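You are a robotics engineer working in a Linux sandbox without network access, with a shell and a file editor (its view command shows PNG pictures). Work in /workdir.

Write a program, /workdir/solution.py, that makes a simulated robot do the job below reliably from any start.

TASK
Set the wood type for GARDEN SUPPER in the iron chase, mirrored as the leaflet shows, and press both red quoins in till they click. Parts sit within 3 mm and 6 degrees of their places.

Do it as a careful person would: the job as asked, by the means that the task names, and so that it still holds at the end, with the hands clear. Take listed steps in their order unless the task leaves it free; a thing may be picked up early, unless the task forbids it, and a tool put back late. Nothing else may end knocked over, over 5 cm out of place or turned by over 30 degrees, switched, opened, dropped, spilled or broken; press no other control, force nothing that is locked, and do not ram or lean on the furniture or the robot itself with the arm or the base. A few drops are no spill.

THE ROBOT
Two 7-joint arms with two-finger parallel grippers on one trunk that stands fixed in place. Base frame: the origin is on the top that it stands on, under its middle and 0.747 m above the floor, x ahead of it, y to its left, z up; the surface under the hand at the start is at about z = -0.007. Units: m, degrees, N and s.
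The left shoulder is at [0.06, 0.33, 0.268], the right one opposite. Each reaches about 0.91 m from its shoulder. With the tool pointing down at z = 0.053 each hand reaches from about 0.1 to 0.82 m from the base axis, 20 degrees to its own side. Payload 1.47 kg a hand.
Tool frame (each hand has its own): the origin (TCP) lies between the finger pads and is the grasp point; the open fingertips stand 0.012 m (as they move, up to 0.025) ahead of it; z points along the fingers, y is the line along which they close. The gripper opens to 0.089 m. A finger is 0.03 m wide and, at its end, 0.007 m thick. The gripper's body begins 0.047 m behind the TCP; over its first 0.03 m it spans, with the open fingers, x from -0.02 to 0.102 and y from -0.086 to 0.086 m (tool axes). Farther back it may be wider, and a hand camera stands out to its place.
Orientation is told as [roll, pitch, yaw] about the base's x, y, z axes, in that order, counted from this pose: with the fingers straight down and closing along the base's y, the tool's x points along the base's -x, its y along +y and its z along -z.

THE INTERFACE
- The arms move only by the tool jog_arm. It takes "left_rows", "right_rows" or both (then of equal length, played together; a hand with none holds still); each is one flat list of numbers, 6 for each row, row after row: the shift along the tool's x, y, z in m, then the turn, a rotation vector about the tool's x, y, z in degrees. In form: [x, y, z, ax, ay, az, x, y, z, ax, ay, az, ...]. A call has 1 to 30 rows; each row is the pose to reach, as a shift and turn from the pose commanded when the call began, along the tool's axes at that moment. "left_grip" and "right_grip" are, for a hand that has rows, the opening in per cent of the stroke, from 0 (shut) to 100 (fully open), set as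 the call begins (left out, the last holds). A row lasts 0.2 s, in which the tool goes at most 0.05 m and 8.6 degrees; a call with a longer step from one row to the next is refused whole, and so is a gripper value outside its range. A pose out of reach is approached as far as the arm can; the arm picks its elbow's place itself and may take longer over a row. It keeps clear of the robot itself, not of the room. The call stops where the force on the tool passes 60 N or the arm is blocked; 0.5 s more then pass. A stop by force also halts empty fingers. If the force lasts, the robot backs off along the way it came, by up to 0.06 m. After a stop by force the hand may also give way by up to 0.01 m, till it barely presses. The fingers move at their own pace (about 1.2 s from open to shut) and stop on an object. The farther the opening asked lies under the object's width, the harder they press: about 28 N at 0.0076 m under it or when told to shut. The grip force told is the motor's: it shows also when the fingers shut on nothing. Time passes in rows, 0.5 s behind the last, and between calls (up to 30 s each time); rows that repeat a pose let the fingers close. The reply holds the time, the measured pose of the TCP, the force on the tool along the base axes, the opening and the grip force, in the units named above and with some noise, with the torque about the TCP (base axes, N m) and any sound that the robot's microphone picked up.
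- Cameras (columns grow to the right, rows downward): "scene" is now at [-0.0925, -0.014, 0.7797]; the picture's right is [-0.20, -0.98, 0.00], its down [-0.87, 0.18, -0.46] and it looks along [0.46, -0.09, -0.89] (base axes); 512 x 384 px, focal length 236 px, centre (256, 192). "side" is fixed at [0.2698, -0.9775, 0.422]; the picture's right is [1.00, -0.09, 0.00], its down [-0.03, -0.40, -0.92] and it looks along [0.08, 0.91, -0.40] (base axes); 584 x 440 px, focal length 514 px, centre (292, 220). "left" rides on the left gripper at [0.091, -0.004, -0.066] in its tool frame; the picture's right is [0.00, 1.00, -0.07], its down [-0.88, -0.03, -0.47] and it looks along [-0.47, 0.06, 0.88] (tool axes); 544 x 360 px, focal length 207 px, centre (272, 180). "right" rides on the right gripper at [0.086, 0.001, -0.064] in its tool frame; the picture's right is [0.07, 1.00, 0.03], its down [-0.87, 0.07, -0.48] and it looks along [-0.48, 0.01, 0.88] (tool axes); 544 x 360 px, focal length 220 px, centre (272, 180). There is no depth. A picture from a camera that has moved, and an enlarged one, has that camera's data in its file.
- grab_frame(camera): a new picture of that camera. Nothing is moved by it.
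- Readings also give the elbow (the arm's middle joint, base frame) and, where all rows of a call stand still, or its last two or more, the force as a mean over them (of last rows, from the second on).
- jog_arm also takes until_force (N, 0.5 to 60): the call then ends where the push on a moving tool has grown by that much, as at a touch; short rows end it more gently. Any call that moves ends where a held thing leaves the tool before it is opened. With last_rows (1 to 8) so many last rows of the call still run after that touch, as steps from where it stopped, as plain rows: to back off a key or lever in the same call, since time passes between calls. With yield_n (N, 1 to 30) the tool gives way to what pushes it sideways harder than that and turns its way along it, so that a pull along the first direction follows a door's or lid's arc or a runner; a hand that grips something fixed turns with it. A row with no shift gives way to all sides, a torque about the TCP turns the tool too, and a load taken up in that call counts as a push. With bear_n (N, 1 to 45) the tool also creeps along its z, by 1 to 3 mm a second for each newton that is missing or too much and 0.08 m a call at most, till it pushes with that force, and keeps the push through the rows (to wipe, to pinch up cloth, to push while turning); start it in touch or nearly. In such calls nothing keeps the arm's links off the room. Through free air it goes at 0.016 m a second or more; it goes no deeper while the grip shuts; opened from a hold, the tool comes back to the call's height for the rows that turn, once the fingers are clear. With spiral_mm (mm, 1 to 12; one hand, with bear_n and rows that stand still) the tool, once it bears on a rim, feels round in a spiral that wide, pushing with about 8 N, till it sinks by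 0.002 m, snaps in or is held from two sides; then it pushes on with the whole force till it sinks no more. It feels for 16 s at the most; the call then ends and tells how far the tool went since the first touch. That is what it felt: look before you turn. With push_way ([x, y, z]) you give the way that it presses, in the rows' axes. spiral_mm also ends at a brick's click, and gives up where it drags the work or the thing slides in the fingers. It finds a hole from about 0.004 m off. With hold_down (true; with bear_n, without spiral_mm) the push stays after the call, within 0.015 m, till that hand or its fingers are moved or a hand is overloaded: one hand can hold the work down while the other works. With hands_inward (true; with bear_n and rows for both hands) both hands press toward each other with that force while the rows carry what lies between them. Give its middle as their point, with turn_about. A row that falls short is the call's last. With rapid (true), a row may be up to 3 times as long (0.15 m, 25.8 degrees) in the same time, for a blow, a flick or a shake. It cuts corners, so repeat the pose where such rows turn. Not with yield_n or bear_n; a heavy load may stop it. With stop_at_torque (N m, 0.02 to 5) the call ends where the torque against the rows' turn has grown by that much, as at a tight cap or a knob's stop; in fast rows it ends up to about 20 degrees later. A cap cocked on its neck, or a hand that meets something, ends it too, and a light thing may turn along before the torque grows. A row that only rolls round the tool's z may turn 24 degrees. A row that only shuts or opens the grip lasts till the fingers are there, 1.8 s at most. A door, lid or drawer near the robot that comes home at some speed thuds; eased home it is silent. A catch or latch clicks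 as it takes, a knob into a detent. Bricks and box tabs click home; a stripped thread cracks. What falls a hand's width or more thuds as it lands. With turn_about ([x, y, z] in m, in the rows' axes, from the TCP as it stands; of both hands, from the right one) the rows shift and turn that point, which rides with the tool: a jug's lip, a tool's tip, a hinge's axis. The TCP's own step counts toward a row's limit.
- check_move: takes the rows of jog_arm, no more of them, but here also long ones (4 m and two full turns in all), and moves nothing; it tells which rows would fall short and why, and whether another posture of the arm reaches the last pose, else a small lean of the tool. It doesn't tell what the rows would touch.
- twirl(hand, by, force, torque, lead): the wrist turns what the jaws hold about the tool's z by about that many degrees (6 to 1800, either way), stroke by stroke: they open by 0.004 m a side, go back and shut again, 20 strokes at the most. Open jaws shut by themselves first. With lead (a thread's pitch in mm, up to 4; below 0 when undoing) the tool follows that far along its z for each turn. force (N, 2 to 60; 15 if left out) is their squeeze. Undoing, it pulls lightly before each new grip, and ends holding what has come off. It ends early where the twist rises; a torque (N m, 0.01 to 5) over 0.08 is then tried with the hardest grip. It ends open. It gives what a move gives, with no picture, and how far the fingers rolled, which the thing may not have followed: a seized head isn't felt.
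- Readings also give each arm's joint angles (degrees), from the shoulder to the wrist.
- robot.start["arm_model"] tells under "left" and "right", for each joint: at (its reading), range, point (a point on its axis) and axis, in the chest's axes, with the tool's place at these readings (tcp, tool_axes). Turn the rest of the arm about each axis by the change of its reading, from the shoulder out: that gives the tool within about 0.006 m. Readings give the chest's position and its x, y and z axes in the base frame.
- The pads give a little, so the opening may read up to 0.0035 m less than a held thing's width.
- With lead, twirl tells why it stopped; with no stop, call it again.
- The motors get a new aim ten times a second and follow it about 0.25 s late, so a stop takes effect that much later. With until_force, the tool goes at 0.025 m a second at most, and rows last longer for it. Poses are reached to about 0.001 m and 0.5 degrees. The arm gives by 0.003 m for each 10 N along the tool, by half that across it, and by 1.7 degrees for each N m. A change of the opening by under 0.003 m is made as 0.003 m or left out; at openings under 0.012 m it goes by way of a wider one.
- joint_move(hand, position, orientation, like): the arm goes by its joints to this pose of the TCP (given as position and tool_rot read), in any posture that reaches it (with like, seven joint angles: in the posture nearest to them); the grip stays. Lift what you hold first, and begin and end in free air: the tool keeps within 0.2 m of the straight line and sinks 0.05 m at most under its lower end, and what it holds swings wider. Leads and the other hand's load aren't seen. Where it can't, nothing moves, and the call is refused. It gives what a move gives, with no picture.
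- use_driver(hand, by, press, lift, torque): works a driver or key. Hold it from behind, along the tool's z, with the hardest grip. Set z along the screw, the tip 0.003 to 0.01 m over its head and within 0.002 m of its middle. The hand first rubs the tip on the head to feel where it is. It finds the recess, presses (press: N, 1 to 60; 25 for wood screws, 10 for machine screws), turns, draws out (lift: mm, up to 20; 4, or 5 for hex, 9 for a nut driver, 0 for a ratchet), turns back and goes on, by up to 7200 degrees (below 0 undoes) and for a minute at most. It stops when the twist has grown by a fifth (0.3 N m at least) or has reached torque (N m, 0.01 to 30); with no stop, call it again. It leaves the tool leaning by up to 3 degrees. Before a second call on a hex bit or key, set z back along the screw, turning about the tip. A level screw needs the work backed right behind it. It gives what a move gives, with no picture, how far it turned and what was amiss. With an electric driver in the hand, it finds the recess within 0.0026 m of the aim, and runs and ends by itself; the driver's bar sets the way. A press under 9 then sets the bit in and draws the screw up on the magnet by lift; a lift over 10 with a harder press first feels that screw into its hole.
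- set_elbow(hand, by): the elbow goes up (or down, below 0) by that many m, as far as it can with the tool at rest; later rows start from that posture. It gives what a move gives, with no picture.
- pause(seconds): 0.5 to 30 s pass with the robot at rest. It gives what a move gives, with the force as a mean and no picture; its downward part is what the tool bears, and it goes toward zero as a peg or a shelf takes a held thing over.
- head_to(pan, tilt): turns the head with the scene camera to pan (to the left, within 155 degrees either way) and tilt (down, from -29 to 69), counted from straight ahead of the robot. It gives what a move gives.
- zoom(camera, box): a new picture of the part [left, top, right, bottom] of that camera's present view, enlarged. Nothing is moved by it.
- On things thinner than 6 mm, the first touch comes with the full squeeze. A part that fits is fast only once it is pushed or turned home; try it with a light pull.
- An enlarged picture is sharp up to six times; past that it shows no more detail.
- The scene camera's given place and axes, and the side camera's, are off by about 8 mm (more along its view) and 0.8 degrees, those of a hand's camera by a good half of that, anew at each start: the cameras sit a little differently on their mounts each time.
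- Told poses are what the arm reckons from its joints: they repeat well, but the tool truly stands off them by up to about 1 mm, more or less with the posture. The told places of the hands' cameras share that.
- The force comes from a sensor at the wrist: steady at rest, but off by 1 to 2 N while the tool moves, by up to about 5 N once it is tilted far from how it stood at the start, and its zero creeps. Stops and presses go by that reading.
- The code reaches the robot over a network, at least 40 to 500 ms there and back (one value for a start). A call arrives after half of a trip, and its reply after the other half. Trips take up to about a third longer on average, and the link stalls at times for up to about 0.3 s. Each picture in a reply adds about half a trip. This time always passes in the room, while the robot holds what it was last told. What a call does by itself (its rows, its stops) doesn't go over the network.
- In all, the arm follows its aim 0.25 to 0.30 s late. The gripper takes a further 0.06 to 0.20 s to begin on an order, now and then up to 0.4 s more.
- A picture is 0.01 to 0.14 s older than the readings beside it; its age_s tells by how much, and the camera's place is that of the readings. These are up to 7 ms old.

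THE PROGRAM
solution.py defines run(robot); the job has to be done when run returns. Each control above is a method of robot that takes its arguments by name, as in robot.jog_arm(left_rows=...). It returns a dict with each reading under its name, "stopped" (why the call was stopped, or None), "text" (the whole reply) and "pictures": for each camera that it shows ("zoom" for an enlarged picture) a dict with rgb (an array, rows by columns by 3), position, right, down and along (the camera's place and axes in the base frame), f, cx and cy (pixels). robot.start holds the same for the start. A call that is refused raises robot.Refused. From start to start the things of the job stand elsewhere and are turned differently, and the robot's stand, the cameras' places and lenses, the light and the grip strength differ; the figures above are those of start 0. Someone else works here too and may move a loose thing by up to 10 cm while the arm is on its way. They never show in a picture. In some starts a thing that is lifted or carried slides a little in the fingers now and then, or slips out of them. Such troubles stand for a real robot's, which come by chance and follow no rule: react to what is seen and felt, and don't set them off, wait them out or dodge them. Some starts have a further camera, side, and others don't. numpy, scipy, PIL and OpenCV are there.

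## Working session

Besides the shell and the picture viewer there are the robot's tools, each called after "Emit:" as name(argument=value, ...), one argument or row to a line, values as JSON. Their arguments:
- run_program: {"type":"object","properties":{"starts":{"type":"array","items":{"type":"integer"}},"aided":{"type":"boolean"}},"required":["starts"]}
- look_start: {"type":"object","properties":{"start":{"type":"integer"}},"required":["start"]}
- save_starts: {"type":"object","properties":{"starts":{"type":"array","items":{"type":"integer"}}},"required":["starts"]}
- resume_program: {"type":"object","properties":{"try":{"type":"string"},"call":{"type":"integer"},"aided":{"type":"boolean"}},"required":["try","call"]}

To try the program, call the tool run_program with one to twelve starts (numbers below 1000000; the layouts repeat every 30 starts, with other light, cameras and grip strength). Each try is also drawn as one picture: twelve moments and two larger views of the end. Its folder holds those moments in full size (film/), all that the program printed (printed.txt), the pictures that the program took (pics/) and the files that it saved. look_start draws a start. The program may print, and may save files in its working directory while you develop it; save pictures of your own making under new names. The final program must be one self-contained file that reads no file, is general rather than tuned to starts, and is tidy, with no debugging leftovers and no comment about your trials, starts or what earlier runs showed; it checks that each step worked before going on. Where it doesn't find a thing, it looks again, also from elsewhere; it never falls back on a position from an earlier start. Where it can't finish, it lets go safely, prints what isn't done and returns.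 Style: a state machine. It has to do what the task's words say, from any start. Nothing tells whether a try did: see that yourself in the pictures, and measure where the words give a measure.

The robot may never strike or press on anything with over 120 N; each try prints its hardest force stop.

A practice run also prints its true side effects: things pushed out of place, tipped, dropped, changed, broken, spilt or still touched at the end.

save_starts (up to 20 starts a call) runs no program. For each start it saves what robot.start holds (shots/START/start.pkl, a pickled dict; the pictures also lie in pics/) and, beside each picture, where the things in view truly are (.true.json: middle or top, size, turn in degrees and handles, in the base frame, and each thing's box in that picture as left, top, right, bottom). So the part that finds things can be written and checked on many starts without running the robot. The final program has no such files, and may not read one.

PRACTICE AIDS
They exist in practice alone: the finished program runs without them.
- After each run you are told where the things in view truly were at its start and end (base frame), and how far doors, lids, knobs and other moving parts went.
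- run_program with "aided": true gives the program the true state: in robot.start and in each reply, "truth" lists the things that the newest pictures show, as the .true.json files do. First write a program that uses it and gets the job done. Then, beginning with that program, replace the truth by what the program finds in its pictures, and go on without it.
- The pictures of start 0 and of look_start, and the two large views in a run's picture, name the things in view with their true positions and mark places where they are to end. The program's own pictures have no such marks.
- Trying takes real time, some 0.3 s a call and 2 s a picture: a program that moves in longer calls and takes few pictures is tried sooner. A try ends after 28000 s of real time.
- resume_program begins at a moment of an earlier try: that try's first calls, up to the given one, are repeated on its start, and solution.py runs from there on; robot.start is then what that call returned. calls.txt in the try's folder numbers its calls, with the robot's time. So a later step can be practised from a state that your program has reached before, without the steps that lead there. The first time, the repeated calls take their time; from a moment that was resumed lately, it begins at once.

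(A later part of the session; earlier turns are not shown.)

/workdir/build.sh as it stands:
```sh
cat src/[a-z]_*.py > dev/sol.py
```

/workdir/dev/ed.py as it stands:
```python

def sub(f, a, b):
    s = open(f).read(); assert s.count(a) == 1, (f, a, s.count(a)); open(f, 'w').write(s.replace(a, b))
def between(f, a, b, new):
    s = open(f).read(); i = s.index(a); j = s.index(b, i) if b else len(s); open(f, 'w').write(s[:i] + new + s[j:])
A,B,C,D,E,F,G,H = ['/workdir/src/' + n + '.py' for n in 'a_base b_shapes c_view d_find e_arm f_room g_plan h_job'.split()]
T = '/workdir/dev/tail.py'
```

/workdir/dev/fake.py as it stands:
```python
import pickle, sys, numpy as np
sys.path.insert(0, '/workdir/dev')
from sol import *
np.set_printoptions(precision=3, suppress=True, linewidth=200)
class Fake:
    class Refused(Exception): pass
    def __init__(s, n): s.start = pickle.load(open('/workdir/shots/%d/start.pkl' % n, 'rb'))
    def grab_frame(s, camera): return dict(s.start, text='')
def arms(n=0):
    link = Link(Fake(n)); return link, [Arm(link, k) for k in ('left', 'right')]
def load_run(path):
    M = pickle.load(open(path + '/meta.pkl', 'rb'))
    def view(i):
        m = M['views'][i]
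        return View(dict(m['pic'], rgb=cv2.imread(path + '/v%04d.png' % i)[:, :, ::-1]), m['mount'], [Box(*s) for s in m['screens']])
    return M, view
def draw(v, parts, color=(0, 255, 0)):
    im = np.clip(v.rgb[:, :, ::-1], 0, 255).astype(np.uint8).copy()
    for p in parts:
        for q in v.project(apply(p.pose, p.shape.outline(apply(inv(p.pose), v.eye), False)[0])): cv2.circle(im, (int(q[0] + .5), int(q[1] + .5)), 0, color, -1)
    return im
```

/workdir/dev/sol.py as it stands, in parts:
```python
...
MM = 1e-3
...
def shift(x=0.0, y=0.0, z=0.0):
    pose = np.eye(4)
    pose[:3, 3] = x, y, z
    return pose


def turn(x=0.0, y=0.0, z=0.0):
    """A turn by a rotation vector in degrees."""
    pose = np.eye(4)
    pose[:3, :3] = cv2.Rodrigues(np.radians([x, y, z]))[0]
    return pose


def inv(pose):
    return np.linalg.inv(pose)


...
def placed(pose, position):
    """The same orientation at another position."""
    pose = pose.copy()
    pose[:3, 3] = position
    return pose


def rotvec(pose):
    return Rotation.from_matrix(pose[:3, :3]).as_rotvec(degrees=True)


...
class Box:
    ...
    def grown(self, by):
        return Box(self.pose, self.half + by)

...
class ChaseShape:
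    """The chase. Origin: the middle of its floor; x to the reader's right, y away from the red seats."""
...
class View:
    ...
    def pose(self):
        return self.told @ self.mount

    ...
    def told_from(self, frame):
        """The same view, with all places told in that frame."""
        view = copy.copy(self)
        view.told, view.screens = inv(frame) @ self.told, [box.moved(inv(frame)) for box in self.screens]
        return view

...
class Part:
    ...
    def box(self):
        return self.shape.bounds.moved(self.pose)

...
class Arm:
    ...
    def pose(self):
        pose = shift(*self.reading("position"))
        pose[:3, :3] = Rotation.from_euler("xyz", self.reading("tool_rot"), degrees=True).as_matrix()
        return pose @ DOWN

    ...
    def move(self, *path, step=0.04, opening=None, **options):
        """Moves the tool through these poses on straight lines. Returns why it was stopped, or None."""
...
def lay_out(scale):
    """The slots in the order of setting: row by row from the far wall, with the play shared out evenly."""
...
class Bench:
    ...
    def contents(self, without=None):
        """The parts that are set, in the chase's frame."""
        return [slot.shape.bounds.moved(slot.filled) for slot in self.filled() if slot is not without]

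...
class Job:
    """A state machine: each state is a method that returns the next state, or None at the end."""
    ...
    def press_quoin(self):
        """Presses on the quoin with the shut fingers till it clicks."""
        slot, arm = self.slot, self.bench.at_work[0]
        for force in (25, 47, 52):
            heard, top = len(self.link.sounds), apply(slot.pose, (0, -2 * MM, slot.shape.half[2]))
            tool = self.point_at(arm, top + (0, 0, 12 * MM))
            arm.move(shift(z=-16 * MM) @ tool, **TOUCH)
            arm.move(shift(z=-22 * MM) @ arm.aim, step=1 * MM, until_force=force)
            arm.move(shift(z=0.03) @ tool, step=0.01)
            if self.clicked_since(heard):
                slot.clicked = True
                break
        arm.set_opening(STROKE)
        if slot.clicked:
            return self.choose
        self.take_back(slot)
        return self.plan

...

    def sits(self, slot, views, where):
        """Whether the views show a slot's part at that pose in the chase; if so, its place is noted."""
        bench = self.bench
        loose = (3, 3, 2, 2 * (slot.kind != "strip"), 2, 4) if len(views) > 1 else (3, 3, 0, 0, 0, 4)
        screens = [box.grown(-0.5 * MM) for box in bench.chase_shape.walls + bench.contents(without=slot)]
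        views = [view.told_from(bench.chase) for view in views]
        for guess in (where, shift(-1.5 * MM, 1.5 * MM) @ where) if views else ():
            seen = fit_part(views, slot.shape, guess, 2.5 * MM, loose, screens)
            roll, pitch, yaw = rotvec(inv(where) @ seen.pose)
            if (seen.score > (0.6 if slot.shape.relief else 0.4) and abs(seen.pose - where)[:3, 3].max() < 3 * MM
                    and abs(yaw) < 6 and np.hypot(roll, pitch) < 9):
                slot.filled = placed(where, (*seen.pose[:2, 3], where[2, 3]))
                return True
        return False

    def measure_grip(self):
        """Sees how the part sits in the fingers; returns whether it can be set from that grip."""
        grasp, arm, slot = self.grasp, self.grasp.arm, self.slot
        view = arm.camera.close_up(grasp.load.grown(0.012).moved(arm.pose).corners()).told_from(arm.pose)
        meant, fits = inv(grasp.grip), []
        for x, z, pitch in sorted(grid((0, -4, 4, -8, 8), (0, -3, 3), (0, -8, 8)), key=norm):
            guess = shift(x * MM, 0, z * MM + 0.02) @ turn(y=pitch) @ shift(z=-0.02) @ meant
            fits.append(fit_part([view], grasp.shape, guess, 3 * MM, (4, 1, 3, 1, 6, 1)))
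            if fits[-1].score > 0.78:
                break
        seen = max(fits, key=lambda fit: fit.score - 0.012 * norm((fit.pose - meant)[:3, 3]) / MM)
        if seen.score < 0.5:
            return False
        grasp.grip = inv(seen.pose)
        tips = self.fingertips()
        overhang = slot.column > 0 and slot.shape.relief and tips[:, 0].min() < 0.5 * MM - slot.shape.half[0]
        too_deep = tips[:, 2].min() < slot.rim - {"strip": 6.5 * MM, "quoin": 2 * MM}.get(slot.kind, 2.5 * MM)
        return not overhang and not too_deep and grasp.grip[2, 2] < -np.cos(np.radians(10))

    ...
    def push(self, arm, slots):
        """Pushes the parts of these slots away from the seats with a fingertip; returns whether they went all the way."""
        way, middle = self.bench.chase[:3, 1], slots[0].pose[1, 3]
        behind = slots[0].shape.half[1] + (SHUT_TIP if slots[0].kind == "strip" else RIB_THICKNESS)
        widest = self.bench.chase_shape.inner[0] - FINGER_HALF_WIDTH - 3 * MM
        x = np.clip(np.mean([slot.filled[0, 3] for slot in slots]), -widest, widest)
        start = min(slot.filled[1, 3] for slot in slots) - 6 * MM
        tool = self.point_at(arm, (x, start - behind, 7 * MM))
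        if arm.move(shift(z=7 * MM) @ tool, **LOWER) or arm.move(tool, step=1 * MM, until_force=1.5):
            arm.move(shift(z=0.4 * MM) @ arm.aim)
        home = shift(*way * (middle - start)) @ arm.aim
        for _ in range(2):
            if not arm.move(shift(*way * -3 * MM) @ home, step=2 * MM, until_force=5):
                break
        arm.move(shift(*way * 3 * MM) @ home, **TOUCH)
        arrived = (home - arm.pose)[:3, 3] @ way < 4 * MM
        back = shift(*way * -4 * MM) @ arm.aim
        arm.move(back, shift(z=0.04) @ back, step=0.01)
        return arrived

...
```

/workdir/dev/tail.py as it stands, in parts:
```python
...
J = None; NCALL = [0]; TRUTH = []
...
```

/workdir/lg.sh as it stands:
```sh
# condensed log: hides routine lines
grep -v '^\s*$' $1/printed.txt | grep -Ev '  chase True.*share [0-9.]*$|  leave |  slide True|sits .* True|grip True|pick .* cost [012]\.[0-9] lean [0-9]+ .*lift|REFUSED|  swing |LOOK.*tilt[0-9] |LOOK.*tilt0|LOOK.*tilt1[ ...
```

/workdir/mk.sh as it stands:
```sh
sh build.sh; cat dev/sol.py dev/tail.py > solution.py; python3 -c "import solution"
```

```bash
cd /workdir && python3 - <<'E'
import sys; sys.path.insert(0,'dev')
from ed import *
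between(H,'''    def sits(self, slot, views, where):''','''    def measure_grip''','''    def sits(self, slot, views, where):
        """Whether the views show a slot's part at that pose in the chase; if so, its place is noted."""
        if not views:
            return False
        bench, is_strip = self.bench, slot.kind == "strip"
        fit = partial(fit_part, [view.told_from(bench.chase) for view in views], slot.shape, reach=2.5 * MM,
                      loose=(3, 3, 2, 0 if is_strip else 2, 2, 4) if len(views) > 1 else (3, 3, 0, 0, 0, 4),
                      screens=[box.grown(-0.5 * MM) for box in bench.chase_shape.walls + bench.contents(without=slot)])
        rival = fit(shift(y=-5 * MM) @ where).score - 0.15 if is_strip else 0
        for guess in (where, shift(-1.5 * MM, 1.5 * MM) @ where):
            seen = fit(guess)
            roll, pitch, yaw = rotvec(inv(where) @ seen.pose)
            near = abs(seen.pose - where)[:3, 3].max() < 3 * MM and abs(yaw) < 6 and np.hypot(roll, pitch) < 9
            if near and seen.score > max(rival, 0.6 if slot.shape.relief else 0.4):
                slot.filled = placed(where, (*seen.pose[:2, 3], where[2, 3]))
                return True
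        return False

''')
sub(H,'''        back = shift(*way * -4 * MM) @ arm.aim
        arm.move(back, shift(z=0.04) @ back, step=0.01)
''','''        arm.move(shift(*way * -5 * MM) @ arm.aim, step=2 * MM)
        arm.move(shift(z=0.04) @ arm.aim, step=0.01)
''')
E
for d in runs/031* runs/025_start26; do echo $d; awk -F'|' '/LOOK quoin/{f=1} f' $d/printed.txt | grep 'leave\|sits quoin\|PRESS\|HEARD\|lower' | cut -c1-80 | sed 's/  */ /g; s/^[0-9]*|[0-9]* //' | tr '\n' ';' | cut -c1-900; echo; done
```

```text
runs/031_start14
HEARD heard: snap;leave [0.1 1. 0.7] [ 0.7 -2.1 1.5];sits quoin True 0.98 [0.1 2.1 0. ] [ 0. 0. -0.3];leave [-0.7 0.6 2. ] [ 0.1 -1.8 0.3];sits quoin True 0.89 [-0.2 -1.4 0. ] [0. 0. 0.2];PRESS_QUOIN;HEARD heard: snap;sits quoin True 0.79 [ 0.2 -0.3 1.2] [-0.5 0.6 0.3];sits quoin True 0.80 [ 0.3 -0.9 0.8] [-4.3 0.2 0.1];

runs/031_start21
leave [-0.5 0.2 2.2] [ 0.4 -1.5 2.9];sits quoin True 0.70 [-0.4 1.9 0. ] [ 0. 0. -0.1];PRESS_QUOIN;HEARD heard: snap;leave [-0.2 0.3 1.7] [ 0.6 -1. 0.7];sits quoin True 0.74 [-0.2 -0.7 0. ] [0. 0. 0.2];PRESS_QUOIN;HEARD heard: snap;sits quoin True 0.78 [ 0.1 -0.2 1.1] [-1. 0.5 0.6];sits quoin True 0.81 [ 0.1 -0.2 1. ] [-1.6 -0.6 -0.5];

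runs/031_start37
HEARD heard: snap;leave [0.2 0.3 0.4] [ 1. 2.1 -0.1];sits quoin True 0.97 [0. 0. 0.] [ 0. 0. -0.1];HEARD heard: snap;leave [ 0.1 -0.4 0.1] [ 0.2 -0.4 0.2];sits quoin True 1.00 [ 0. -0.4 0. ] [0. 0. 0.1];sits quoin True 0.68 [-0.3 -0.3 1. ] [-3. 0.8 0.4];sits quoin True 0.82 [-0.1 0.2 1. ] [ 0.4 -0.5 0.1];

runs/031_start43
HEARD heard: snap;leave [-0. 0.5 0.8] [-0.1 -0.9 -0.2];sits quoin True 0.93 [-0.6 -0.3 0. ] [ 0. 0. -0.3];HEARD heard: snap;leave [ 0. -0.7 0.1] [ 0.3 -0.6 -0.4];sits quoin True 0.96 [0.1 0.4 0. ] [ 0. 0. -0.2];sits quoin True 0.69 [ 0.5 -0.4 1.3] [-3.3 -0.1 0. ];sits quoin True 0.69 [ 0.5 -0.4 1.1] [-2.7 -0.2 -0.1];

runs/031_start49
HEARD heard: snap;leave [-0.2 -0.3 0.1] [-0.8 -0.7 -3.8];sits quoin True 0.96 [-0.3 0.2 0. ] [ 0. 0. -0.];HEARD heard: snap;leave [0.1 0.1 0.3] [ 0.1 -2.5 -0.2];sits quoin True 1.00 [0.4 0.7 0. ] [ 0. 0. -0.4];sits quoin True 0.88 [-0.3 -0.9 0.8] [-4.7 0.3 0.1];sits quoin True 0.81 [-0.1 -0.2 1. ] [-1.2 0.3 -0.4];

runs/031_start55
HEARD heard: snap;leave [0.2 0.1 0.8] [-0. 0.3 0.1];sits quoin True 0.94 [ 0.3 -0.5 0. ] [0. 0. 0.2];HEARD heard: snap;leave [-0.1 -0.3 0.6] [ 0.4 -0.7 -1.3];sits quoin True 1.00 [-0.1 0.9 0. ] [ 0. 0. -0.];sits quoin True 0.85 [-0.2 -0.6 0.4] [-3.4 0.9 0.1];sits quoin True 0.85 [0.3 0.3 0.7] [ 1.3 -1.2 -0.5];

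runs/031_start58
HEARD heard: snap;leave [0. 0.4 0.1] [0.2 0. 0.2];sits quoin True 0.99 [-0.1 0.7 0. ] [ 0. 0. -0.2];HEARD heard: snap;leave [ 0.1 -0.2 0.6] [ 0.7 -0.8 -0.1];sits quoin True 0.98 [-0. 0.1 0. ] [ 0. 0. -0.2];sits quoin True 0.75 [0.2 0.2 0.8] [ 0.4 0.2 -0.1];sits quoin True 0.72 [0.5 0.1 0.7] [ 0.1 -0.4 -0.2];

runs/031_start59
leave [-0.3 0.1 1.9] [ 0.8 -1.2 0.4];sits quoin True 0.71 [0. 2. 0.] [ 0. 0. -0.5];PRESS_QUOIN;HEARD heard: snap;leave [-0. 0.1 2.1] [ 0.4 -1.7 1.5];sits quoin True 0.92 [0.2 1.8 0. ] [ 0. 0. -1.];PRESS_QUOIN;HEARD heard: snap;sits quoin True 0.76 [-0.3 -0.6 0.4] [-3.2 2. 0.4];sits quoin True 0.89 [ 0.3 -0.2 0.8] [-2. -0.6 -1.1];

runs/025_start26
leave [ 1. 1.2 -0.2] [ 0.5 -0. -0.4];sits quoin True 0.88 [1. 2. 0.] [ 0. 0. -0.];PRESS_QUOIN;leave [ 0.2 1. -0.4] [ 0.6 -0.1 -0.1];sits quoin True 0.85 [0.2 1.4 0. ] [ 0. 0. -0.2];PRESS_QUOIN;HEARD heard: snap;leave [0.4 1. 0.1] [ 0.7 -0. 0. ];sits quoin True 0.66 [-0.2 1.2 0. ] [ 0. 0. -0.1];PRESS_QUOIN;HEARD heard: snap;sits quoin True 0.83 [-0.2 -0.5 1.3] [-4.2 0.8 0.4];sits quoin True 0.87 [-0.3 0.4 1.7] [ 0.2 -0.4 0. ];
```

```bash
cd /workdir && python3 - <<'E'
import sys; sys.path.insert(0,'dev')
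from ed import *
sub(H,"for force in (25, 47, 52):","for force in (25, 40, 48):")
E
sh mk.sh && python3 - <<'E'
import sys; sys.path.insert(0,'/workdir/dev')
from fake import *
M,view=load_run('/workdir/runs/031_start49'); J=Job(Fake(0)); b=J.bench
b.chase=shift(.3017,.0129,.0073)@turn(z=-87.67); b.chase_shape=ChaseShape(M['scale']); b.slots=lay_out(b.scale)
for s in b.slots[:7]: s.filled=s.pose
ids=[i for i in sorted(M['views']) if i>372][:2]
print([J.sits(s,[view(i) for i in I],s.pose) for I in ((323,325),ids) for s in (b.slots[6],b.slots[0])])
E
```

```text
[False, True, True, True]
```

Emit:
run_program(
  starts=[90,91,92,93,94,95,96,98,99,100,101,102],
  aided=true,
)

```text
start 90: the program ran to its end; ended at 1497 s after 777 calls; force stops 0; side effects: none; picture: runs/034_start90/film.png
truly, at the start (base frame, m): iron chase middle [0.337, -0.085, 0.003], turned -89.0 degrees; letter g block middle [0.144, -0.077, 0.005], turned -43.0 degrees; letter a block middle [0.493, -0.171, 0.005], turned 142.0 degrees; letter r block middle [0.255, 0.049, 0.005], turned -20.0 degrees; letter d block middle [0.414, -0.443, 0.011], turned -99.0 degrees; letter e block middle [0.394, 0.234, 0.011], turned 82.0 degrees; letter n block middle [0.193, -0.163, 0.005], turned -107.0 degrees; spacing strip middle [0.354, -0.338, 0.005], turned 129.0 degrees; leaf block middle [0.493, -0.039, 0.005], turned 1.0 degrees; daisy block middle [0.167, -0.215, 0.005], turned 157.0 degrees; leaf block middle [0.331, 0.324, 0.011], turned -38.0 degrees; spacing strip middle [0.314, -0.389, 0.005], turned 142.0 degrees; letter s block middle [0.474, 0.081, 0.011], turned -146.0 degrees; letter u block middle [0.11, 0.08, 0.005], turned -3.0 degrees; letter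 p block middle [0.526, -0.383, 0.008], turned -85.0 degrees; letter p block middle [0.394, 0.177, 0.011], turned 101.0 degrees
truly, at the end (base frame, m): iron chase middle [0.337, -0.085, 0.003], turned -89.0 degrees; letter g block middle [0.397, -0.144, 0.015], turned -89.0 degrees; letter a block middle [0.396, -0.118, 0.015], turned -89.0 degrees; letter r block middle [0.314, -0.023, 0.015], turned -89.0 degrees; letter d block middle [0.396, -0.069, 0.015], turned -89.0 degrees; letter e block middle [0.396, -0.046, 0.015], turned -89.0 degrees; letter n block middle [0.395, -0.023, 0.015], turned -89.0 degrees; spacing strip middle [0.337, -0.084, 0.009], turned -89.0 degrees; leaf block middle [0.356, -0.128, 0.015], turned -89.0 degrees; daisy block middle [0.355, -0.083, 0.015], turned -89.0 degrees; leaf block middle [0.355, -0.039, 0.015], turned 91.0 degrees; spacing strip middle [0.291, -0.084, 0.009], turned -89.0 degrees; letter s block middle [0.315, -0.147, 0.015], turned -89.0 degrees; letter u block middle [0.315, -0.12, 0.015], turned -89.0 degrees; letter p block middle [0.314, -0.068, 0.015], turned -89.0 degrees; letter p block middle [0.314, -0.094, 0.015], turned -89.0 degrees

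start 91: the program ran to its end; ended at 1451 s after 705 calls; force stops 0; side effects: none; picture: runs/034_start91/film.png
truly, at the start (base frame, m): iron chase middle [0.348, -0.013, 0.003], turned -84.0 degrees; letter g block middle [0.492, 0.105, 0.005], turned -162.0 degrees; letter a block middle [0.4, 0.225, 0.011], turned -30.0 degrees; letter r block middle [0.191, 0.233, 0.008], turned 63.0 degrees; letter d block middle [0.492, 0.05, 0.005], turned -68.0 degrees; letter e block middle [0.396, -0.154, 0.011], turned 104.0 degrees; letter n block middle [0.204, -0.081, 0.005], turned 131.0 degrees; spacing strip middle [0.384, -0.253, 0.005], turned 41.0 degrees; leaf block middle [0.363, 0.121, 0.005], turned 97.0 degrees; daisy block middle [0.455, -0.286, 0.011], turned -155.0 degrees; leaf block middle [0.263, 0.183, 0.011], turned -54.0 degrees; spacing strip middle [0.473, -0.089, 0.003], turned -95.0 degrees; letter s block middle [0.374, 0.327, 0.011], turned 116.0 degrees; letter u block middle [0.498, 0.233, 0.011], turned -160.0 degrees; letter p block middle [0.256, -0.296, 0.011], turned 176.0 degrees; letter p block middle [0.486, 0.368, 0.011], turned -49.0 degrees
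truly, at the end (base frame, m): iron chase middle [0.349, -0.014, 0.003], turned -84.0 degrees; letter g block middle [0.415, -0.068, 0.015], turned -84.0 degrees; letter a block middle [0.412, -0.041, 0.015], turned -84.0 degrees; letter r block middle [0.409, -0.016, 0.015], turned -84.0 degrees; letter d block middle [0.406, 0.009, 0.015], turned -84.0 degrees; letter e block middle [0.321, 0.024, 0.015], turned -84.0 degrees; letter n block middle [0.401, 0.055, 0.015], turned -84.0 degrees; spacing strip middle [0.349, -0.013, 0.009], turned -84.0 degrees; leaf block middle [0.362, 0.034, 0.015], turned 96.0 degrees; daisy block middle [0.367, -0.011, 0.015], turned 96.0 degrees; leaf block middle [0.372, -0.056, 0.015], turned -84.0 degrees; spacing strip middle [0.385, -0.009, 0.009], turned -84.0 degrees; letter s block middle [0.333, -0.079, 0.015], turned -84.0 degrees; letter u block middle [0.33, -0.052, 0.015], turned -84.0 degrees; letter p block middle [0.324, 0.001, 0.015], turned -84.0 degrees; letter p block middle [0.327, -0.026, 0.015], turned -84.0 degrees

start 92: the program ran to its end; ended at 1576 s after 813 calls; force stops 0; side effects: none; picture: runs/034_start92/film.png
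truly, at the start (base frame, m): iron chase middle [0.372, -0.066, 0.009], turned -85.0 degrees; letter g block middle [0.515, -0.069, 0.011], turned 27.0 degrees; letter a block middle [0.234, -0.126, 0.011], turned 31.0 degrees; letter r block middle [0.333, 0.305, 0.018], turned -83.0 degrees; letter d block middle [0.211, 0.088, 0.011], turned -117.0 degrees; letter e block middle [0.319, -0.482, 0.015], turned 143.0 degrees; letter n block middle [0.428, 0.246, 0.018], turned -42.0 degrees; spacing strip middle [0.367, -0.303, 0.012], turned 84.0 degrees; leaf block middle [0.46, -0.317, 0.018], turned 80.0 degrees; daisy block middle [0.092, -0.255, 0.011], turned -14.0 degrees; leaf block middle [0.132, 0.082, 0.011], turned 59.0 degrees; spacing strip middle [0.143, -0.157, 0.005], turned 66.0 degrees; letter s block middle [0.318, 0.204, 0.018], turned -79.0 degrees; letter u block middle [0.105, 0.241, 0.011], turned -165.0 degrees; letter p block middle [0.522, -0.3, 0.014], turned 175.0 degrees; letter p block middle [0.444, 0.174, 0.018], turned 56.0 degrees
truly, at the end (base frame, m): iron chase middle [0.372, -0.066, 0.009], turned -85.0 degrees; letter g block middle [0.436, -0.12, 0.021], turned -85.0 degrees; letter a block middle [0.433, -0.095, 0.021], turned -85.0 degrees; letter r block middle [0.431, -0.07, 0.021], turned -85.0 degrees; letter d block middle [0.429, -0.046, 0.021], turned -85.0 degrees; letter e block middle [0.346, -0.028, 0.021], turned -85.0 degrees; letter n block middle [0.425, 0.0, 0.021], turned -85.0 degrees; spacing strip middle [0.326, -0.069, 0.015], turned -85.0 degrees; leaf block middle [0.394, -0.108, 0.021], turned -85.0 degrees; daisy block middle [0.39, -0.063, 0.021], turned -85.0 degrees; leaf block middle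 [0.386, -0.019, 0.021], turned 95.0 degrees; spacing strip middle [0.407, -0.062, 0.015], turned -85.0 degrees; letter s block middle [0.355, -0.13, 0.021], turned -85.0 degrees; letter u block middle [0.352, -0.104, 0.021], turned -85.0 degrees; letter p block middle [0.35, -0.077, 0.021], turned -85.0 degrees; letter p block middle [0.348, -0.051, 0.021], turned -85.0 degrees

start 93: the program ran to its end; ended at 1194 s after 681 calls; force stops 0; side effects: none; picture: runs/034_start93/film.png
truly, at the start (base frame, m): iron chase middle [0.297, 0.003, 0.007], turned -87.0 degrees; letter g block middle [0.362, 0.391, 0.015], turned -176.0 degrees; letter a block middle [0.233, 0.279, 0.015], turned 119.0 degrees; letter r block middle [0.428, 0.292, 0.015], turned 53.0 degrees; letter d block middle [0.365, 0.319, 0.015], turned 175.0 degrees; letter e block middle [0.179, -0.075, 0.009], turned -99.0 degrees; letter n block middle [0.168, 0.055, 0.009], turned -164.0 degrees; spacing strip middle [0.355, -0.234, 0.01], turned -126.0 degrees; leaf block middle [0.484, -0.197, 0.015], turned 103.0 degrees; daisy block middle [0.469, 0.023, 0.009], turned 97.0 degrees; leaf block middle [0.326, 0.122, 0.009], turned 165.0 degrees; spacing strip middle [0.237, -0.152, 0.01], turned -43.0 degrees; letter s block middle [0.362, 0.255, 0.015], turned -132.0 degrees; letter u block middle [0.115, 0.053, 0.009], turned -161.0 degrees; letter p block middle [0.216, -0.219, 0.015], turned 91.0 degrees; letter p block middle [0.433, 0.106, 0.009], turned 76.0 degrees
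truly, at the end (base frame, m): iron chase middle [0.298, 0.004, 0.007], turned -86.0 degrees; letter g block middle [0.355, -0.047, 0.017], turned -86.0 degrees; letter a block middle [0.353, -0.024, 0.017], turned -86.0 degrees; letter r block middle [0.352, -0.001, 0.017], turned -86.0 degrees; letter d block middle [0.35, 0.021, 0.017], turned -86.0 degrees; letter e block middle [0.349, 0.041, 0.017], turned -86.0 degrees; letter n block middle [0.348, 0.063, 0.017], turned -86.0 degrees; spacing strip middle [0.33, 0.006, 0.012], turned 94.0 degrees; leaf block middle [0.317, -0.035, 0.017], turned 94.0 degrees; daisy block middle [0.314, 0.005, 0.017], turned -86.0 degrees; leaf block middle [0.312, 0.046, 0.017], turned -86.0 degrees; spacing strip middle [0.256, 0.002, 0.012], turned 94.0 degrees; letter s block middle [0.281, -0.054, 0.017], turned -86.0 degrees; letter u block middle [0.279, -0.03, 0.017], turned -86.0 degrees; letter p block middle [0.278, -0.006, 0.017], turned -86.0 degrees; letter p block middle [0.276, 0.017, 0.017], turned -86.0 degrees

start 94: the program ran to its end; ended at 1749 s after 807 calls; force stops 0; side effects: none; picture: runs/034_start94/film.png
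truly, at the start (base frame, m): iron chase middle [0.31, -0.004, 0.0], turned -88.0 degrees; letter g block middle [0.306, 0.237, 0.007], turned -59.0 degrees; letter a block middle [0.135, -0.064, 0.002], turned -12.0 degrees; letter r block middle [0.175, 0.343, 0.007], turned 59.0 degrees; letter d block middle [0.337, 0.118, 0.002], turned 96.0 degrees; letter e block middle [0.245, -0.304, 0.007], turned 128.0 degrees; letter n block middle [0.224, 0.147, 0.002], turned 144.0 degrees; spacing strip middle [0.297, -0.245, 0.002], turned -55.0 degrees; leaf block middle [0.292, 0.437, 0.007], turned -84.0 degrees; daisy block middle [0.475, -0.024, 0.002], turned -168.0 degrees; leaf block middle [0.392, 0.407, 0.007], turned 61.0 degrees; spacing strip middle [0.386, -0.331, 0.002], turned -94.0 degrees; letter s block middle [0.357, 0.257, 0.007], turned 139.0 degrees; letter u block middle [0.068, 0.202, 0.002], turned -107.0 degrees; letter p block middle [0.343, 0.349, 0.007], turned -91.0 degrees; letter p block middle [0.197, 0.402, 0.007], turned -11.0 degrees
truly, at the end (base frame, m): iron chase middle [0.312, -0.005, 0.0], turned -88.0 degrees; letter g block middle [0.37, -0.06, 0.011], turned -88.0 degrees; letter a block middle [0.369, -0.035, 0.011], turned -88.0 degrees; letter r block middle [0.288, 0.054, 0.011], turned -88.0 degrees; letter d block middle [0.367, 0.012, 0.011], turned -88.0 degrees; letter e block middle [0.366, 0.033, 0.011], turned -88.0 degrees; letter n block middle [0.366, 0.056, 0.011], turned -88.0 degrees; spacing strip middle [0.346, -0.003, 0.005], turned 92.0 degrees; leaf block middle [0.33, -0.046, 0.011], turned 92.0 degrees; daisy block middle [0.329, -0.003, 0.011], turned -88.0 degrees; leaf block middle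 [0.327, 0.039, 0.011], turned 92.0 degrees; spacing strip middle [0.312, -0.004, 0.005], turned 92.0 degrees; letter s block middle [0.292, -0.065, 0.011], turned -88.0 degrees; letter u block middle [0.291, -0.039, 0.011], turned -88.0 degrees; letter p block middle [0.289, 0.01, 0.011], turned -88.0 degrees; letter p block middle [0.29, -0.014, 0.011], turned -88.0 degrees

start 95: the program ran to its end; ended at 1307 s after 778 calls; force stops 0; side effects: none; picture: runs/034_start95/film.png
truly, at the start (base frame, m): iron chase middle [0.317, 0.017, 0.003], turned -100.0 degrees; letter g block middle [0.46, 0.106, 0.005], turned -163.0 degrees; letter a block middle [0.116, 0.053, 0.005], turned -66.0 degrees; letter r block middle [0.42, 0.33, 0.011], turned 92.0 degrees; letter d block middle [0.18, 0.09, 0.005], turned 4.0 degrees; letter e block middle [0.454, -0.136, 0.011], turned 4.0 degrees; letter n block middle [0.488, 0.393, 0.011], turned 137.0 degrees; spacing strip middle [0.37, -0.216, 0.006], turned 98.0 degrees; leaf block middle [0.505, 0.026, 0.005], turned 81.0 degrees; daisy block middle [0.069, -0.229, 0.005], turned 89.0 degrees; leaf block middle [0.311, 0.159, 0.01], turned -117.0 degrees; spacing strip middle [0.47, -0.069, -0.001], turned 151.0 degrees; letter s block middle [0.362, -0.37, 0.011], turned 108.0 degrees; letter u block middle [0.218, 0.315, 0.011], turned 66.0 degrees; letter p block middle [0.3, 0.251, 0.011], turned 153.0 degrees; letter p block middle [0.359, 0.41, 0.011], turned -29.0 degrees
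truly, at the end (base frame, m): iron chase middle [0.317, 0.017, 0.003], turned -100.0 degrees; letter g block middle [0.362, -0.048, 0.014], turned -100.0 degrees; letter a block middle [0.366, -0.024, 0.014], turned -100.0 degrees; letter r block middle [0.37, -0.001, 0.014], turned -100.0 degrees; letter d block middle [0.373, 0.022, 0.014], turned -100.0 degrees; letter e block middle [0.377, 0.043, 0.014], turned -100.0 degrees; letter n block middle [0.381, 0.064, 0.014], turned -100.0 degrees; spacing strip middle [0.35, 0.012, 0.008], turned -100.0 degrees; leaf block middle [0.341, 0.056, 0.014], turned 80.0 degrees; daisy block middle [0.334, 0.015, 0.014], turned 80.0 degrees; leaf block middle [0.327, -0.026, 0.014], turned -100.0 degrees; spacing strip middle [0.275, 0.025, 0.008], turned -100.0 degrees; letter s block middle [0.286, -0.036, 0.014], turned -100.0 degrees; letter u block middle [0.29, -0.013, 0.014], turned -100.0 degrees; letter p block middle [0.299, 0.035, 0.014], turned -100.0 degrees; letter p block middle [0.295, 0.012, 0.014], turned -100.0 degrees

start 96: the program ran to its end; ended at 1224 s after 702 calls; force stops 0; side effects: none; picture: runs/034_start96/film.png
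truly, at the start (base frame, m): iron chase middle [0.34, 0.071, 0.005], turned -92.0 degrees; letter g block middle [0.17, 0.127, 0.007], turned -153.0 degrees; letter a block middle [0.392, 0.301, 0.013], turned -82.0 degrees; letter r block middle [0.27, -0.232, 0.013], turned -108.0 degrees; letter d block middle [0.264, 0.226, 0.013], turned -69.0 degrees; letter e block middle [0.32, 0.421, 0.013], turned 119.0 degrees; letter n block middle [0.427, 0.246, 0.013], turned 56.0 degrees; spacing strip middle [0.354, -0.186, 0.008], turned 77.0 degrees; leaf block middle [0.259, 0.305, 0.013], turned -180.0 degrees; daisy block middle [0.134, 0.0, 0.007], turned 126.0 degrees; leaf block middle [0.491, 0.101, 0.007], turned 47.0 degrees; spacing strip middle [0.389, -0.058, 0.002], turned 178.0 degrees; letter s block middle [0.166, -0.306, 0.013], turned -126.0 degrees; letter u block middle [0.356, 0.443, 0.013], turned -143.0 degrees; letter p block middle [0.183, -0.075, 0.011], turned 50.0 degrees; letter p block middle [0.117, 0.099, 0.007], turned -74.0 degrees
truly, at the end (base frame, m): iron chase middle [0.341, 0.071, 0.005], turned -93.0 degrees; letter g block middle [0.391, 0.015, 0.016], turned -93.0 degrees; letter a block middle [0.392, 0.038, 0.016], turned -93.0 degrees; letter r block middle [0.393, 0.061, 0.016], turned -93.0 degrees; letter d block middle [0.394, 0.082, 0.016], turned -93.0 degrees; letter e block middle [0.322, 0.107, 0.016], turned -93.0 degrees; letter n block middle [0.395, 0.123, 0.016], turned -93.0 degrees; spacing strip middle [0.372, 0.069, 0.01], turned -93.0 degrees; leaf block middle [0.358, 0.111, 0.016], turned -93.0 degrees; daisy block middle [0.357, 0.071, 0.016], turned 87.0 degrees; leaf block middle [0.355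, 0.032, 0.016], turned 87.0 degrees; spacing strip middle [0.299, 0.072, 0.01], turned -93.0 degrees; letter s block middle [0.318, 0.017, 0.016], turned -93.0 degrees; letter u block middle [0.319, 0.04, 0.016], turned -93.0 degrees; letter p block middle [0.32, 0.064, 0.016], turned -93.0 degrees; letter p block middle [0.321, 0.087, 0.016], turned -93.0 degrees

start 98: the program ran to its end; ended at 1202 s after 665 calls; force stops 0; side effects: none; picture: runs/034_start98/film.png
truly, at the start (base frame, m): iron chase middle [0.34, -0.009, 0.0], turned -97.0 degrees; letter g block middle [0.209, 0.048, 0.003], turned 176.0 degrees; letter a block middle [0.539, -0.291, 0.008], turned -116.0 degrees; letter r block middle [0.121, 0.032, 0.003], turned 56.0 degrees; letter d block middle [0.388, 0.118, 0.003], turned -47.0 degrees; letter e block middle [0.251, -0.416, 0.008], turned -5.0 degrees; letter n block middle [0.467, 0.351, 0.008], turned -64.0 degrees; spacing strip middle [0.395, -0.251, 0.002], turned 91.0 degrees; leaf block middle [0.447, 0.121, 0.006], turned 116.0 degrees; daisy block middle [0.405, 0.292, 0.008], turned 78.0 degrees; leaf block middle [0.335, -0.29, 0.008], turned 156.0 degrees; spacing strip middle [0.458, -0.291, 0.002], turned -71.0 degrees; letter s block middle [0.436, 0.235, 0.008], turned 19.0 degrees; letter u block middle [0.324, 0.387, 0.008], turned 27.0 degrees; letter p block middle [0.209, -0.296, 0.006], turned -94.0 degrees; letter p block middle [0.528, 0.089, 0.003], turned 49.0 degrees
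truly, at the end (base frame, m): iron chase middle [0.34, -0.009, 0.0], turned -97.0 degrees; letter g block middle [0.392, -0.075, 0.012], turned -97.0 degrees; letter a block middle [0.395, -0.05, 0.012], turned -97.0 degrees; letter r block middle [0.398, -0.024, 0.012], turned -97.0 degrees; letter d block middle [0.401, 0.0, 0.012], turned -97.0 degrees; letter e block middle [0.322, 0.034, 0.012], turned -97.0 degrees; letter n block middle [0.406, 0.046, 0.012], turned -97.0 degrees; spacing strip middle [0.294, -0.002, 0.006], turned -96.0 degrees; leaf block middle [0.363, 0.035, 0.012], turned 83.0 degrees; daisy block middle [0.358, -0.01, 0.012], turned 83.0 degrees; leaf block middle [0.353, -0.055, 0.012], turned -97.0 degrees; spacing strip middle [0.376, -0.012, 0.006], turned 83.0 degrees; letter s block middle [0.31, -0.068, 0.012], turned -97.0 degrees; letter u block middle [0.313, -0.042, 0.012], turned -97.0 degrees; letter p block middle [0.319, 0.011, 0.012], turned -97.0 degrees; letter p block middle [0.316, -0.015, 0.012], turned -97.0 degrees

start 99: the program ran to its end; ended at 1461 s after 739 calls; force stops 1, the hardest at 60 N; side effects: none; picture: runs/034_start99/film.png
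truly, at the start (base frame, m): iron chase middle [0.315, -0.071, 0.002], turned -95.0 degrees; letter g block middle [0.123, 0.058, 0.004], turned 8.0 degrees; letter a block middle [0.491, 0.121, 0.01], turned -106.0 degrees; letter r block middle [0.534, 0.281, 0.01], turned 120.0 degrees; letter d block middle [0.295, -0.251, 0.01], turned -61.0 degrees; letter e block middle [0.156, -0.496, 0.004], turned -153.0 degrees; letter n block middle [0.128, -0.125, 0.004], turned 45.0 degrees; spacing strip middle [0.337, -0.345, 0.004], turned -91.0 degrees; leaf block middle [0.25, 0.126, 0.01], turned 161.0 degrees; daisy block middle [0.179, -0.447, 0.01], turned -166.0 degrees; leaf block middle [0.34, 0.063, 0.007], turned 107.0 degrees; spacing strip middle [0.401, -0.438, 0.004], turned -158.0 degrees; letter s block middle [0.438, 0.149, 0.01], turned -179.0 degrees; letter u block middle [0.551, 0.175, 0.01], turned -108.0 degrees; letter p block middle [0.358, -0.2, 0.004], turned 136.0 degrees; letter p block middle [0.095, 0.145, 0.004], turned -9.0 degrees
truly, at the end (base frame, m): iron chase middle [0.315, -0.071, 0.002], turned -95.0 degrees; letter g block middle [0.367, -0.134, 0.013], turned -95.0 degrees; letter a block middle [0.369, -0.109, 0.013], turned -95.0 degrees; letter r block middle [0.371, -0.085, 0.013], turned -95.0 degrees; letter d block middle [0.374, -0.061, 0.013], turned -95.0 degrees; letter e block middle [0.296, -0.03, 0.013], turned -95.0 degrees; letter n block middle [0.378, -0.016, 0.013], turned -95.0 degrees; spacing strip middle [0.35, -0.073, 0.007], turned 85.0 degrees; leaf block middle [0.336, -0.028, 0.013], turned -95.0 degrees; daisy block middle [0.332, -0.072, 0.013], turned -95.0 degrees; leaf block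 middle [0.328, -0.115, 0.013], turned 85.0 degrees; spacing strip middle [0.27, -0.066, 0.007], turned 85.0 degrees; letter s block middle [0.287, -0.13, 0.013], turned -95.0 degrees; letter u block middle [0.289, -0.104, 0.013], turned -95.0 degrees; letter p block middle [0.294, -0.053, 0.013], turned -95.0 degrees; letter p block middle [0.292, -0.078, 0.013], turned -95.0 degrees

start 100: the program ran to its end; ended at 1716 s after 837 calls; force stops 0; side effects: none; picture: runs/034_start100/film.png
truly, at the start (base frame, m): iron chase middle [0.304, 0.088, 0.002], turned -95.0 degrees; letter g block middle [0.155, 0.023, 0.004], turned -103.0 degrees; letter a block middle [0.477, -0.011, 0.004], turned -98.0 degrees; letter r block middle [0.174, 0.199, 0.004], turned -81.0 degrees; letter d block middle [0.228, 0.265, 0.01], turned 38.0 degrees; letter e block middle [0.17, -0.044, 0.004], turned 152.0 degrees; letter n block middle [-0.008, 0.143, 0.004], turned -100.0 degrees; spacing strip middle [0.337, -0.156, 0.004], turned -50.0 degrees; leaf block middle [0.489, 0.126, 0.004], turned 97.0 degrees; daisy block middle [0.44, 0.056, 0.004], turned -123.0 degrees; leaf block middle [0.253, 0.452, 0.01], turned 33.0 degrees; spacing strip middle [0.454, -0.249, 0.004], turned -84.0 degrees; letter s block middle [0.339, 0.381, 0.01], turned 122.0 degrees; letter u block middle [0.193, 0.402, 0.01], turned 20.0 degrees; letter p block middle [0.276, -0.352, 0.004], turned -154.0 degrees; letter p block middle [0.352, 0.335, 0.01], turned 7.0 degrees
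truly, at the end (base frame, m): iron chase middle [0.307, 0.09, 0.002], turned -97.0 degrees; letter g block middle [0.358, 0.024, 0.014], turned -97.0 degrees; letter a block middle [0.361, 0.05, 0.014], turned -97.0 degrees; letter r block middle [0.364, 0.075, 0.014], turned -97.0 degrees; letter d block middle [0.367, 0.099, 0.014], turned -97.0 degrees; letter e block middle [0.369, 0.121, 0.014], turned -97.0 degrees; letter n block middle [0.372, 0.144, 0.014], turned -97.0 degrees; spacing strip middle [0.307, 0.091, 0.008], turned 83.0 degrees; leaf block middle [0.33, 0.133, 0.014], turned -97.0 degrees; daisy block middle [0.324, 0.089, 0.014], turned 83.0 degrees; leaf block middle [0.319, 0.044, 0.014], turned -97.0 degrees; spacing strip middle [0.342, 0.086, 0.008], turned 83.0 degrees; letter s block middle [0.277, 0.032, 0.014], turned -97.0 degrees; letter u block middle [0.28, 0.058, 0.014], turned -97.0 degrees; letter p block middle [0.283, 0.084, 0.014], turned -97.0 degrees; letter p block middle [0.286, 0.109, 0.014], turned -97.0 degrees

start 101: the program ran to its end; ended at 1516 s after 842 calls; force stops 0; side effects: none; picture: runs/034_start101/film.png
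truly, at the start (base frame, m): iron chase middle [0.266, -0.018, 0.002], turned -97.0 degrees; letter g block middle [0.195, 0.368, 0.01], turned 115.0 degrees; letter a block middle [0.098, -0.121, 0.004], turned -144.0 degrees; letter r block middle [0.287, 0.345, 0.01], turned 99.0 degrees; letter d block middle [0.408, 0.074, 0.004], turned 68.0 degrees; letter e block middle [0.399, -0.285, 0.01], turned -102.0 degrees; letter n block middle [0.278, 0.171, 0.01], turned -64.0 degrees; spacing strip middle [0.34, -0.273, 0.004], turned -92.0 degrees; leaf block middle [0.451, 0.231, 0.004], turned -84.0 degrees; daisy block middle [0.296, 0.277, 0.01], turned -27.0 degrees; leaf block middle [0.339, 0.158, 0.01], turned 132.0 degrees; spacing strip middle [0.432, -0.054, -0.002], turned 37.0 degrees; letter s block middle [0.371, 0.204, 0.01], turned 169.0 degrees; letter u block middle [0.153, 0.109, 0.007], turned 178.0 degrees; letter p block middle [0.3, 0.222, 0.01], turned -36.0 degrees; letter p block middle [0.301, -0.222, 0.01], turned 90.0 degrees
truly, at the end (base frame, m): iron chase middle [0.27, -0.011, 0.002], turned -98.0 degrees; letter g block middle [0.32, -0.08, 0.014], turned -98.0 degrees; letter a block middle [0.324, -0.054, 0.014], turned -98.0 degrees; letter r block middle [0.328, -0.029, 0.014], turned -98.0 degrees; letter d block middle [0.331, -0.004, 0.014], turned -98.0 degrees; letter e block middle [0.252, 0.033, 0.014], turned -98.0 degrees; letter n block middle [0.338, 0.043, 0.014], turned -98.0 degrees; spacing strip middle [0.27, -0.011, 0.008], turned 82.0 degrees; leaf block middle [0.281, -0.059, 0.014], turned -98.0 degrees; daisy block middle [0.288, -0.013, 0.014], turned 82.0 degrees; leaf block middle [0.294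, 0.032, 0.014], turned 82.0 degrees; spacing strip middle [0.306, -0.016, 0.008], turned -98.0 degrees; letter s block middle [0.237, -0.07, 0.014], turned -98.0 degrees; letter u block middle [0.241, -0.044, 0.014], turned -98.0 degrees; letter p block middle [0.245, -0.017, 0.014], turned -98.0 degrees; letter p block middle [0.249, 0.009, 0.014], turned -98.0 degrees

start 102: the program ran to its end; ended at 1120 s after 699 calls; force stops 0; side effects: none; picture: runs/034_start102/film.png
truly, at the start (base frame, m): iron chase middle [0.321, 0.049, -0.001], turned -91.0 degrees; letter g block middle [0.315, 0.402, 0.007], turned 147.0 degrees; letter a block middle [0.16, -0.092, 0.001], turned -27.0 degrees; letter r block middle [0.179, 0.241, 0.001], turned 107.0 degrees; letter d block middle [0.156, 0.089, 0.001], turned -17.0 degrees; letter e block middle [0.187, -0.394, 0.001], turned 26.0 degrees; letter n block middle [0.454, 0.085, 0.001], turned -126.0 degrees; spacing strip middle [0.385, -0.209, 0.002], turned 89.0 degrees; leaf block middle [0.375, 0.202, 0.007], turned 170.0 degrees; daisy block middle [0.549, -0.278, 0.001], turned 138.0 degrees; leaf block middle [0.432, 0.234, 0.007], turned 167.0 degrees; spacing strip middle [0.431, -0.193, 0.002], turned 106.0 degrees; letter s block middle [0.39, 0.29, 0.007], turned -105.0 degrees; letter u block middle [0.458, 0.378, 0.007], turned -27.0 degrees; letter p block middle [0.192, -0.038, 0.001], turned -43.0 degrees; letter p block middle [0.379, 0.393, 0.007], turned -133.0 degrees
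truly, at the end (base frame, m): iron chase middle [0.321, 0.05, -0.001], turned -91.0 degrees; letter g block middle [0.373, -0.005, 0.01], turned -91.0 degrees; letter a block middle [0.374, 0.018, 0.01], turned -91.0 degrees; letter r block middle [0.374, 0.041, 0.01], turned -91.0 degrees; letter d block middle [0.374, 0.063, 0.01], turned -91.0 degrees; letter e block middle [0.301, 0.086, 0.01], turned -91.0 degrees; letter n block middle [0.375, 0.104, 0.01], turned -91.0 degrees; spacing strip middle [0.353, 0.049, 0.004], turned -91.0 degrees; leaf block middle [0.338, 0.09, 0.01], turned 89.0 degrees; daisy block middle [0.337, 0.05, 0.01], turned 89.0 degrees; leaf block middle [0.337, 0.01, 0.01], turned 89.0 degrees; spacing strip middle [0.28, 0.051, 0.004], turned -91.0 degrees; letter s block middle [0.299, -0.007, 0.01], turned -91.0 degrees; letter u block middle [0.3, 0.017, 0.01], turned -91.0 degrees; letter p block middle [0.301, 0.065, 0.01], turned -91.0 degrees; letter p block middle [0.3, 0.041, 0.01], turned -91.0 degrees
```

```bash
cd /workdir; sed -i 's/  chase True.\*share \[0-9.\]\*\$|/  chase True.*share [0-9.]*$|HIGH (0.9|1.0)|cost [01].* aside|/' lg.sh; for d in runs/034*; do echo "== $d"; sh lg.sh $d 110 | grep -v '^real' | head -50; done
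```

```text
== runs/034_start100
69|154   pick left cost 2.1 lean 45 open 7.0 w 25.5/25.6 -> aside 1
139|279   pick right cost 1.9 lean 0 open 7.0 w 88.8/31.3 -> inspect
146|292 LOOK D 1.3 -> None
162|326   tumbled [228.3 264.8] None
193|392 LOOK R 1.4 -> None
708|1296   STOP jog_arm stopped in row 4 (right hand): the held thing left the tool
716|1311 LOOK quoin 7.2 -> None
728|1341 LOOK quoin 7.2 -> None
767|1472 LOOK quoin 7.2 -> None
779|1505 LOOK quoin 7.2 -> None
Stopped: no part found for quoin 7.2
Traceback (most recent call last):
  File "solution.py", line 1802, in run
    state = state()
  File "solution.py", line 1852, in search
    raise CannotFinish(f"no part found for {self.slot}")
<run_path>.CannotFinish: no part found for quoin 7.2
Not done: quoin 7.2 is not in its place; quoin (row 7, place 2) has not clicked
== runs/034_start101
136|261   pick right cost 1.7 lean 0 open 7.0 w 88.8/32.2 -> inspect
143|275 LOOK R 1.4 -> None
159|313   tumbled [286.9 345. ] None
396|747   STOP joint_move stopped (right hand): the held thing left the tool
396|747   NOGO right [261.1 -21.1  70. ] [ 29.4 -12.2   1.6 158.4   0.4  33.9  47.6] [ 56.9  -2.1   0.  149.3 
407|772 LOOK strip 4.1 -> None
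581|1062   HEARD heard: thud
655|1200 LOOK strip 6.1 -> strip 0.71 [ 197 -253    2] yaw170 tilt3
668|1230   grip False score 0.95 1 [-0.7  0.4 -1. ] [-0.4  2.5 -0. ] tip 4.2 at -13 3
763|1405   STOP jog_arm stopped in row 3 (right hand): the held thing left the tool
798|1467   STOP jog_arm stopped in row 3 (right hand): the held thing left the tool
803|1478   STOP jog_arm stopped in row 2 (right hand): the held thing left the tool
Done: the type is set and both quoins have clicked.
== runs/034_start102
634|1048   lower True [0.  0.6 4. ] [-0.2 -0.3  3.4] [ 0.7 -1.5 -0.4]
Done: the type is set and both quoins have clicked.
== runs/034_start90
248|503   STOP joint_move stopped (left hand): the held thing left the tool
248|503   HEARD heard: thud
248|503   NOGO left [349.8 -43.   77.4] [ 10.  -24.8  -0.5 157.8  -0.4  47.1  -7.2] [ 52.2  13.5   0.  127.2  
669|1312 LOOK quoin 7.2 -> quoin 0.75 [ 383 -211    4] yaw1 tilt90
688|1354 LOOK quoin 7.2 -> quoin 0.88 [ 440 -265    8] yaw-180 tilt90
720|1420   lower False [0.  0.6 4. ] [-0.1  0.2 11.2] [-1.1 -3.4  0.3]
Done: the type is set and both quoins have clicked.
== runs/034_start91
217|464 LOOK strip 2.1 -> None
241|528   grip False score 0.72 45 [ 0.   0.9 -1.1] [ 0.3 -3.1 -0.7] tip 3.9 at 24 3 err[ 1.1 -0.1  2.4] y1 T1
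575|1205 LOOK strip 6.1 -> strip 0.83 [ 522 -137    5] yaw98 tilt5
629|1318   lower True [0.  0.6 4. ] [ 0.2 -0.3  3.6] [-1.3 -1.2 -1.5]
646|1355 LOOK quoin 7.2 -> quoin 0.76 [ 380 -410    9] yaw96 tilt10
Done: the type is set and both quoins have clicked.
== runs/034_start92
276|541   pick right cost 2.2 lean 30 open 7.0 w 31.3/31.4 -> aside 1
438|837   chase True [372.7 -65.9   8.7] -85.12 share 0.75 HIGH 0.85
525|1006   STOP joint_move stopped (left hand): the held thing left the tool
525|1006   NOGO left [ 350.6 -140.1   82.8] [ 43.    5.4   1.7 131.8  -0.2  43.4 142.2] [ 58.3  25.8   0.  107
537|1031   tumbled [373.5  24.5] S 0.90 [357  59  11] yaw0 tilt90 UNFACED err[ 1.2 -0.6 -0.2] y100 T90
550|1061   tumbled [356.9  59.2] S 0.81 [357  59  11] yaw0 tilt90 err[ 1.6 -0.6 -0.2] y100 T90
550|1061 LOOK S 5.6 -> S 0.81 [357  59  11] yaw0 tilt90 err[ 1.6 -0.6 -0.2] y100 T90
639|1242   pick right cost 0.7 lean 3 open 7.0 w 88.7/14.6 -> inspect
725|1418   STOP jog_arm stopped in row 4 (left hand): the held thing left the tool
Done: the type is set and both quoins have clicked.
== runs/034_start93
198|366   sits R False 0.89 [ 0.2 -1.5 -3.3] [-0.1 -1.9 -0.1]
198|366   sits R False 0.89 [ 0.2 -1.5 -3.4] [-0.1 -1.9 -0.1]
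Done: the type is set and both quoins have clicked.
== runs/034_start94
323|700   chase True [309.1  -4.2  -1.4] -88.15 share 0.81 HIGH 0.81
424|923   pick left cost 0.8 lean 15 open 7.0 w 88.8/29.9 -> inspect
429|931 LOOK E 5.2 -> None
445|969   tumbled [256.1 391.1] None
550|1203   pick left cost 2.3 lean 45 open 7.0 w 26.0/25.9 -> aside 1
649|1410 LOOK strip 6.1 -> strip 0.97 [ 394 -119    1] yaw51 tilt5
705|1534   lower True [0.  0.6 4. ] [0.6 0.1 3.5] [-0.2 -0.7 -0.3]
717|1564   STOP jog_arm stopped in row 3 (right hand): the held thing left the tool
734|1613 LOOK quoin 7.2 -> quoin 0.64 [ 239 -413    6] yaw103 tilt13
Done: the type is set and both quoins have clicked.
== runs/034_start95
63|117   STOP jog_arm stopped in row 1 (left hand): the held thing left the tool
120|216   tumbled [ 454.2 -137.1] E 0.83 [ 479 -118    7] yaw-90 tilt91 UNFACED err[ 0.3 -0.2  0.8] y-6 T90
133|241   tumbled [ 479.1 -118.3] E 0.88 [ 479 -119    7] yaw-84 tilt90 UNFACED err[ 0.3 -0.5  0.8] y-0 T90
133|241 LOOK E 1.2 -> E 0.88 [ 479 -119    7] yaw-84 tilt90 UNFACED err[ 0.3 -0.5  0.8] y-0 T90
156|295   tumbled [ 440.  -162.9] E 0.83 [ 440 -163   10] yaw0 tilt90 err[0.4 0.  1. ] y-87 T90
156|295 LOOK E 1.2 -> E 0.83 [ 440 -163   10] yaw0 tilt90 err[0.4 0.  1. ] y-87 T90
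Done: the type is set and both quoins have clicked.
== runs/034_start96
Done: the type is set and both quoins have clicked.
== runs/034_start98
397|735   pick right cost 2.1 lean 32 open 7.0 w 26.1/25.9 -> aside 1
617|1150   lower True [0.  0.6 4. ] [ 0.1 -1.2  3.7] [ 0.5 -2.4 -0.7]
Done: the type is set and both quoins have clicked.
== runs/034_start99
179|368   pick right cost 1.0 lean 0 open 7.0 w 88.9/30.8 -> inspect
183|378 LOOK G 1.6 -> None
195|405   tumbled [124.   57.4] P 0.87 [ 95 145   4] yaw-9 tilt0 err[-0.   0.2  0.9] y0 T0
599|1210 LOOK strip 6.1 -> None
701|1413   STOP jog_arm stopped in row 9 (left hand): the force on the tool passed its limit at 60 N (the read
Done: the type is set and both quoins have clicked.
```

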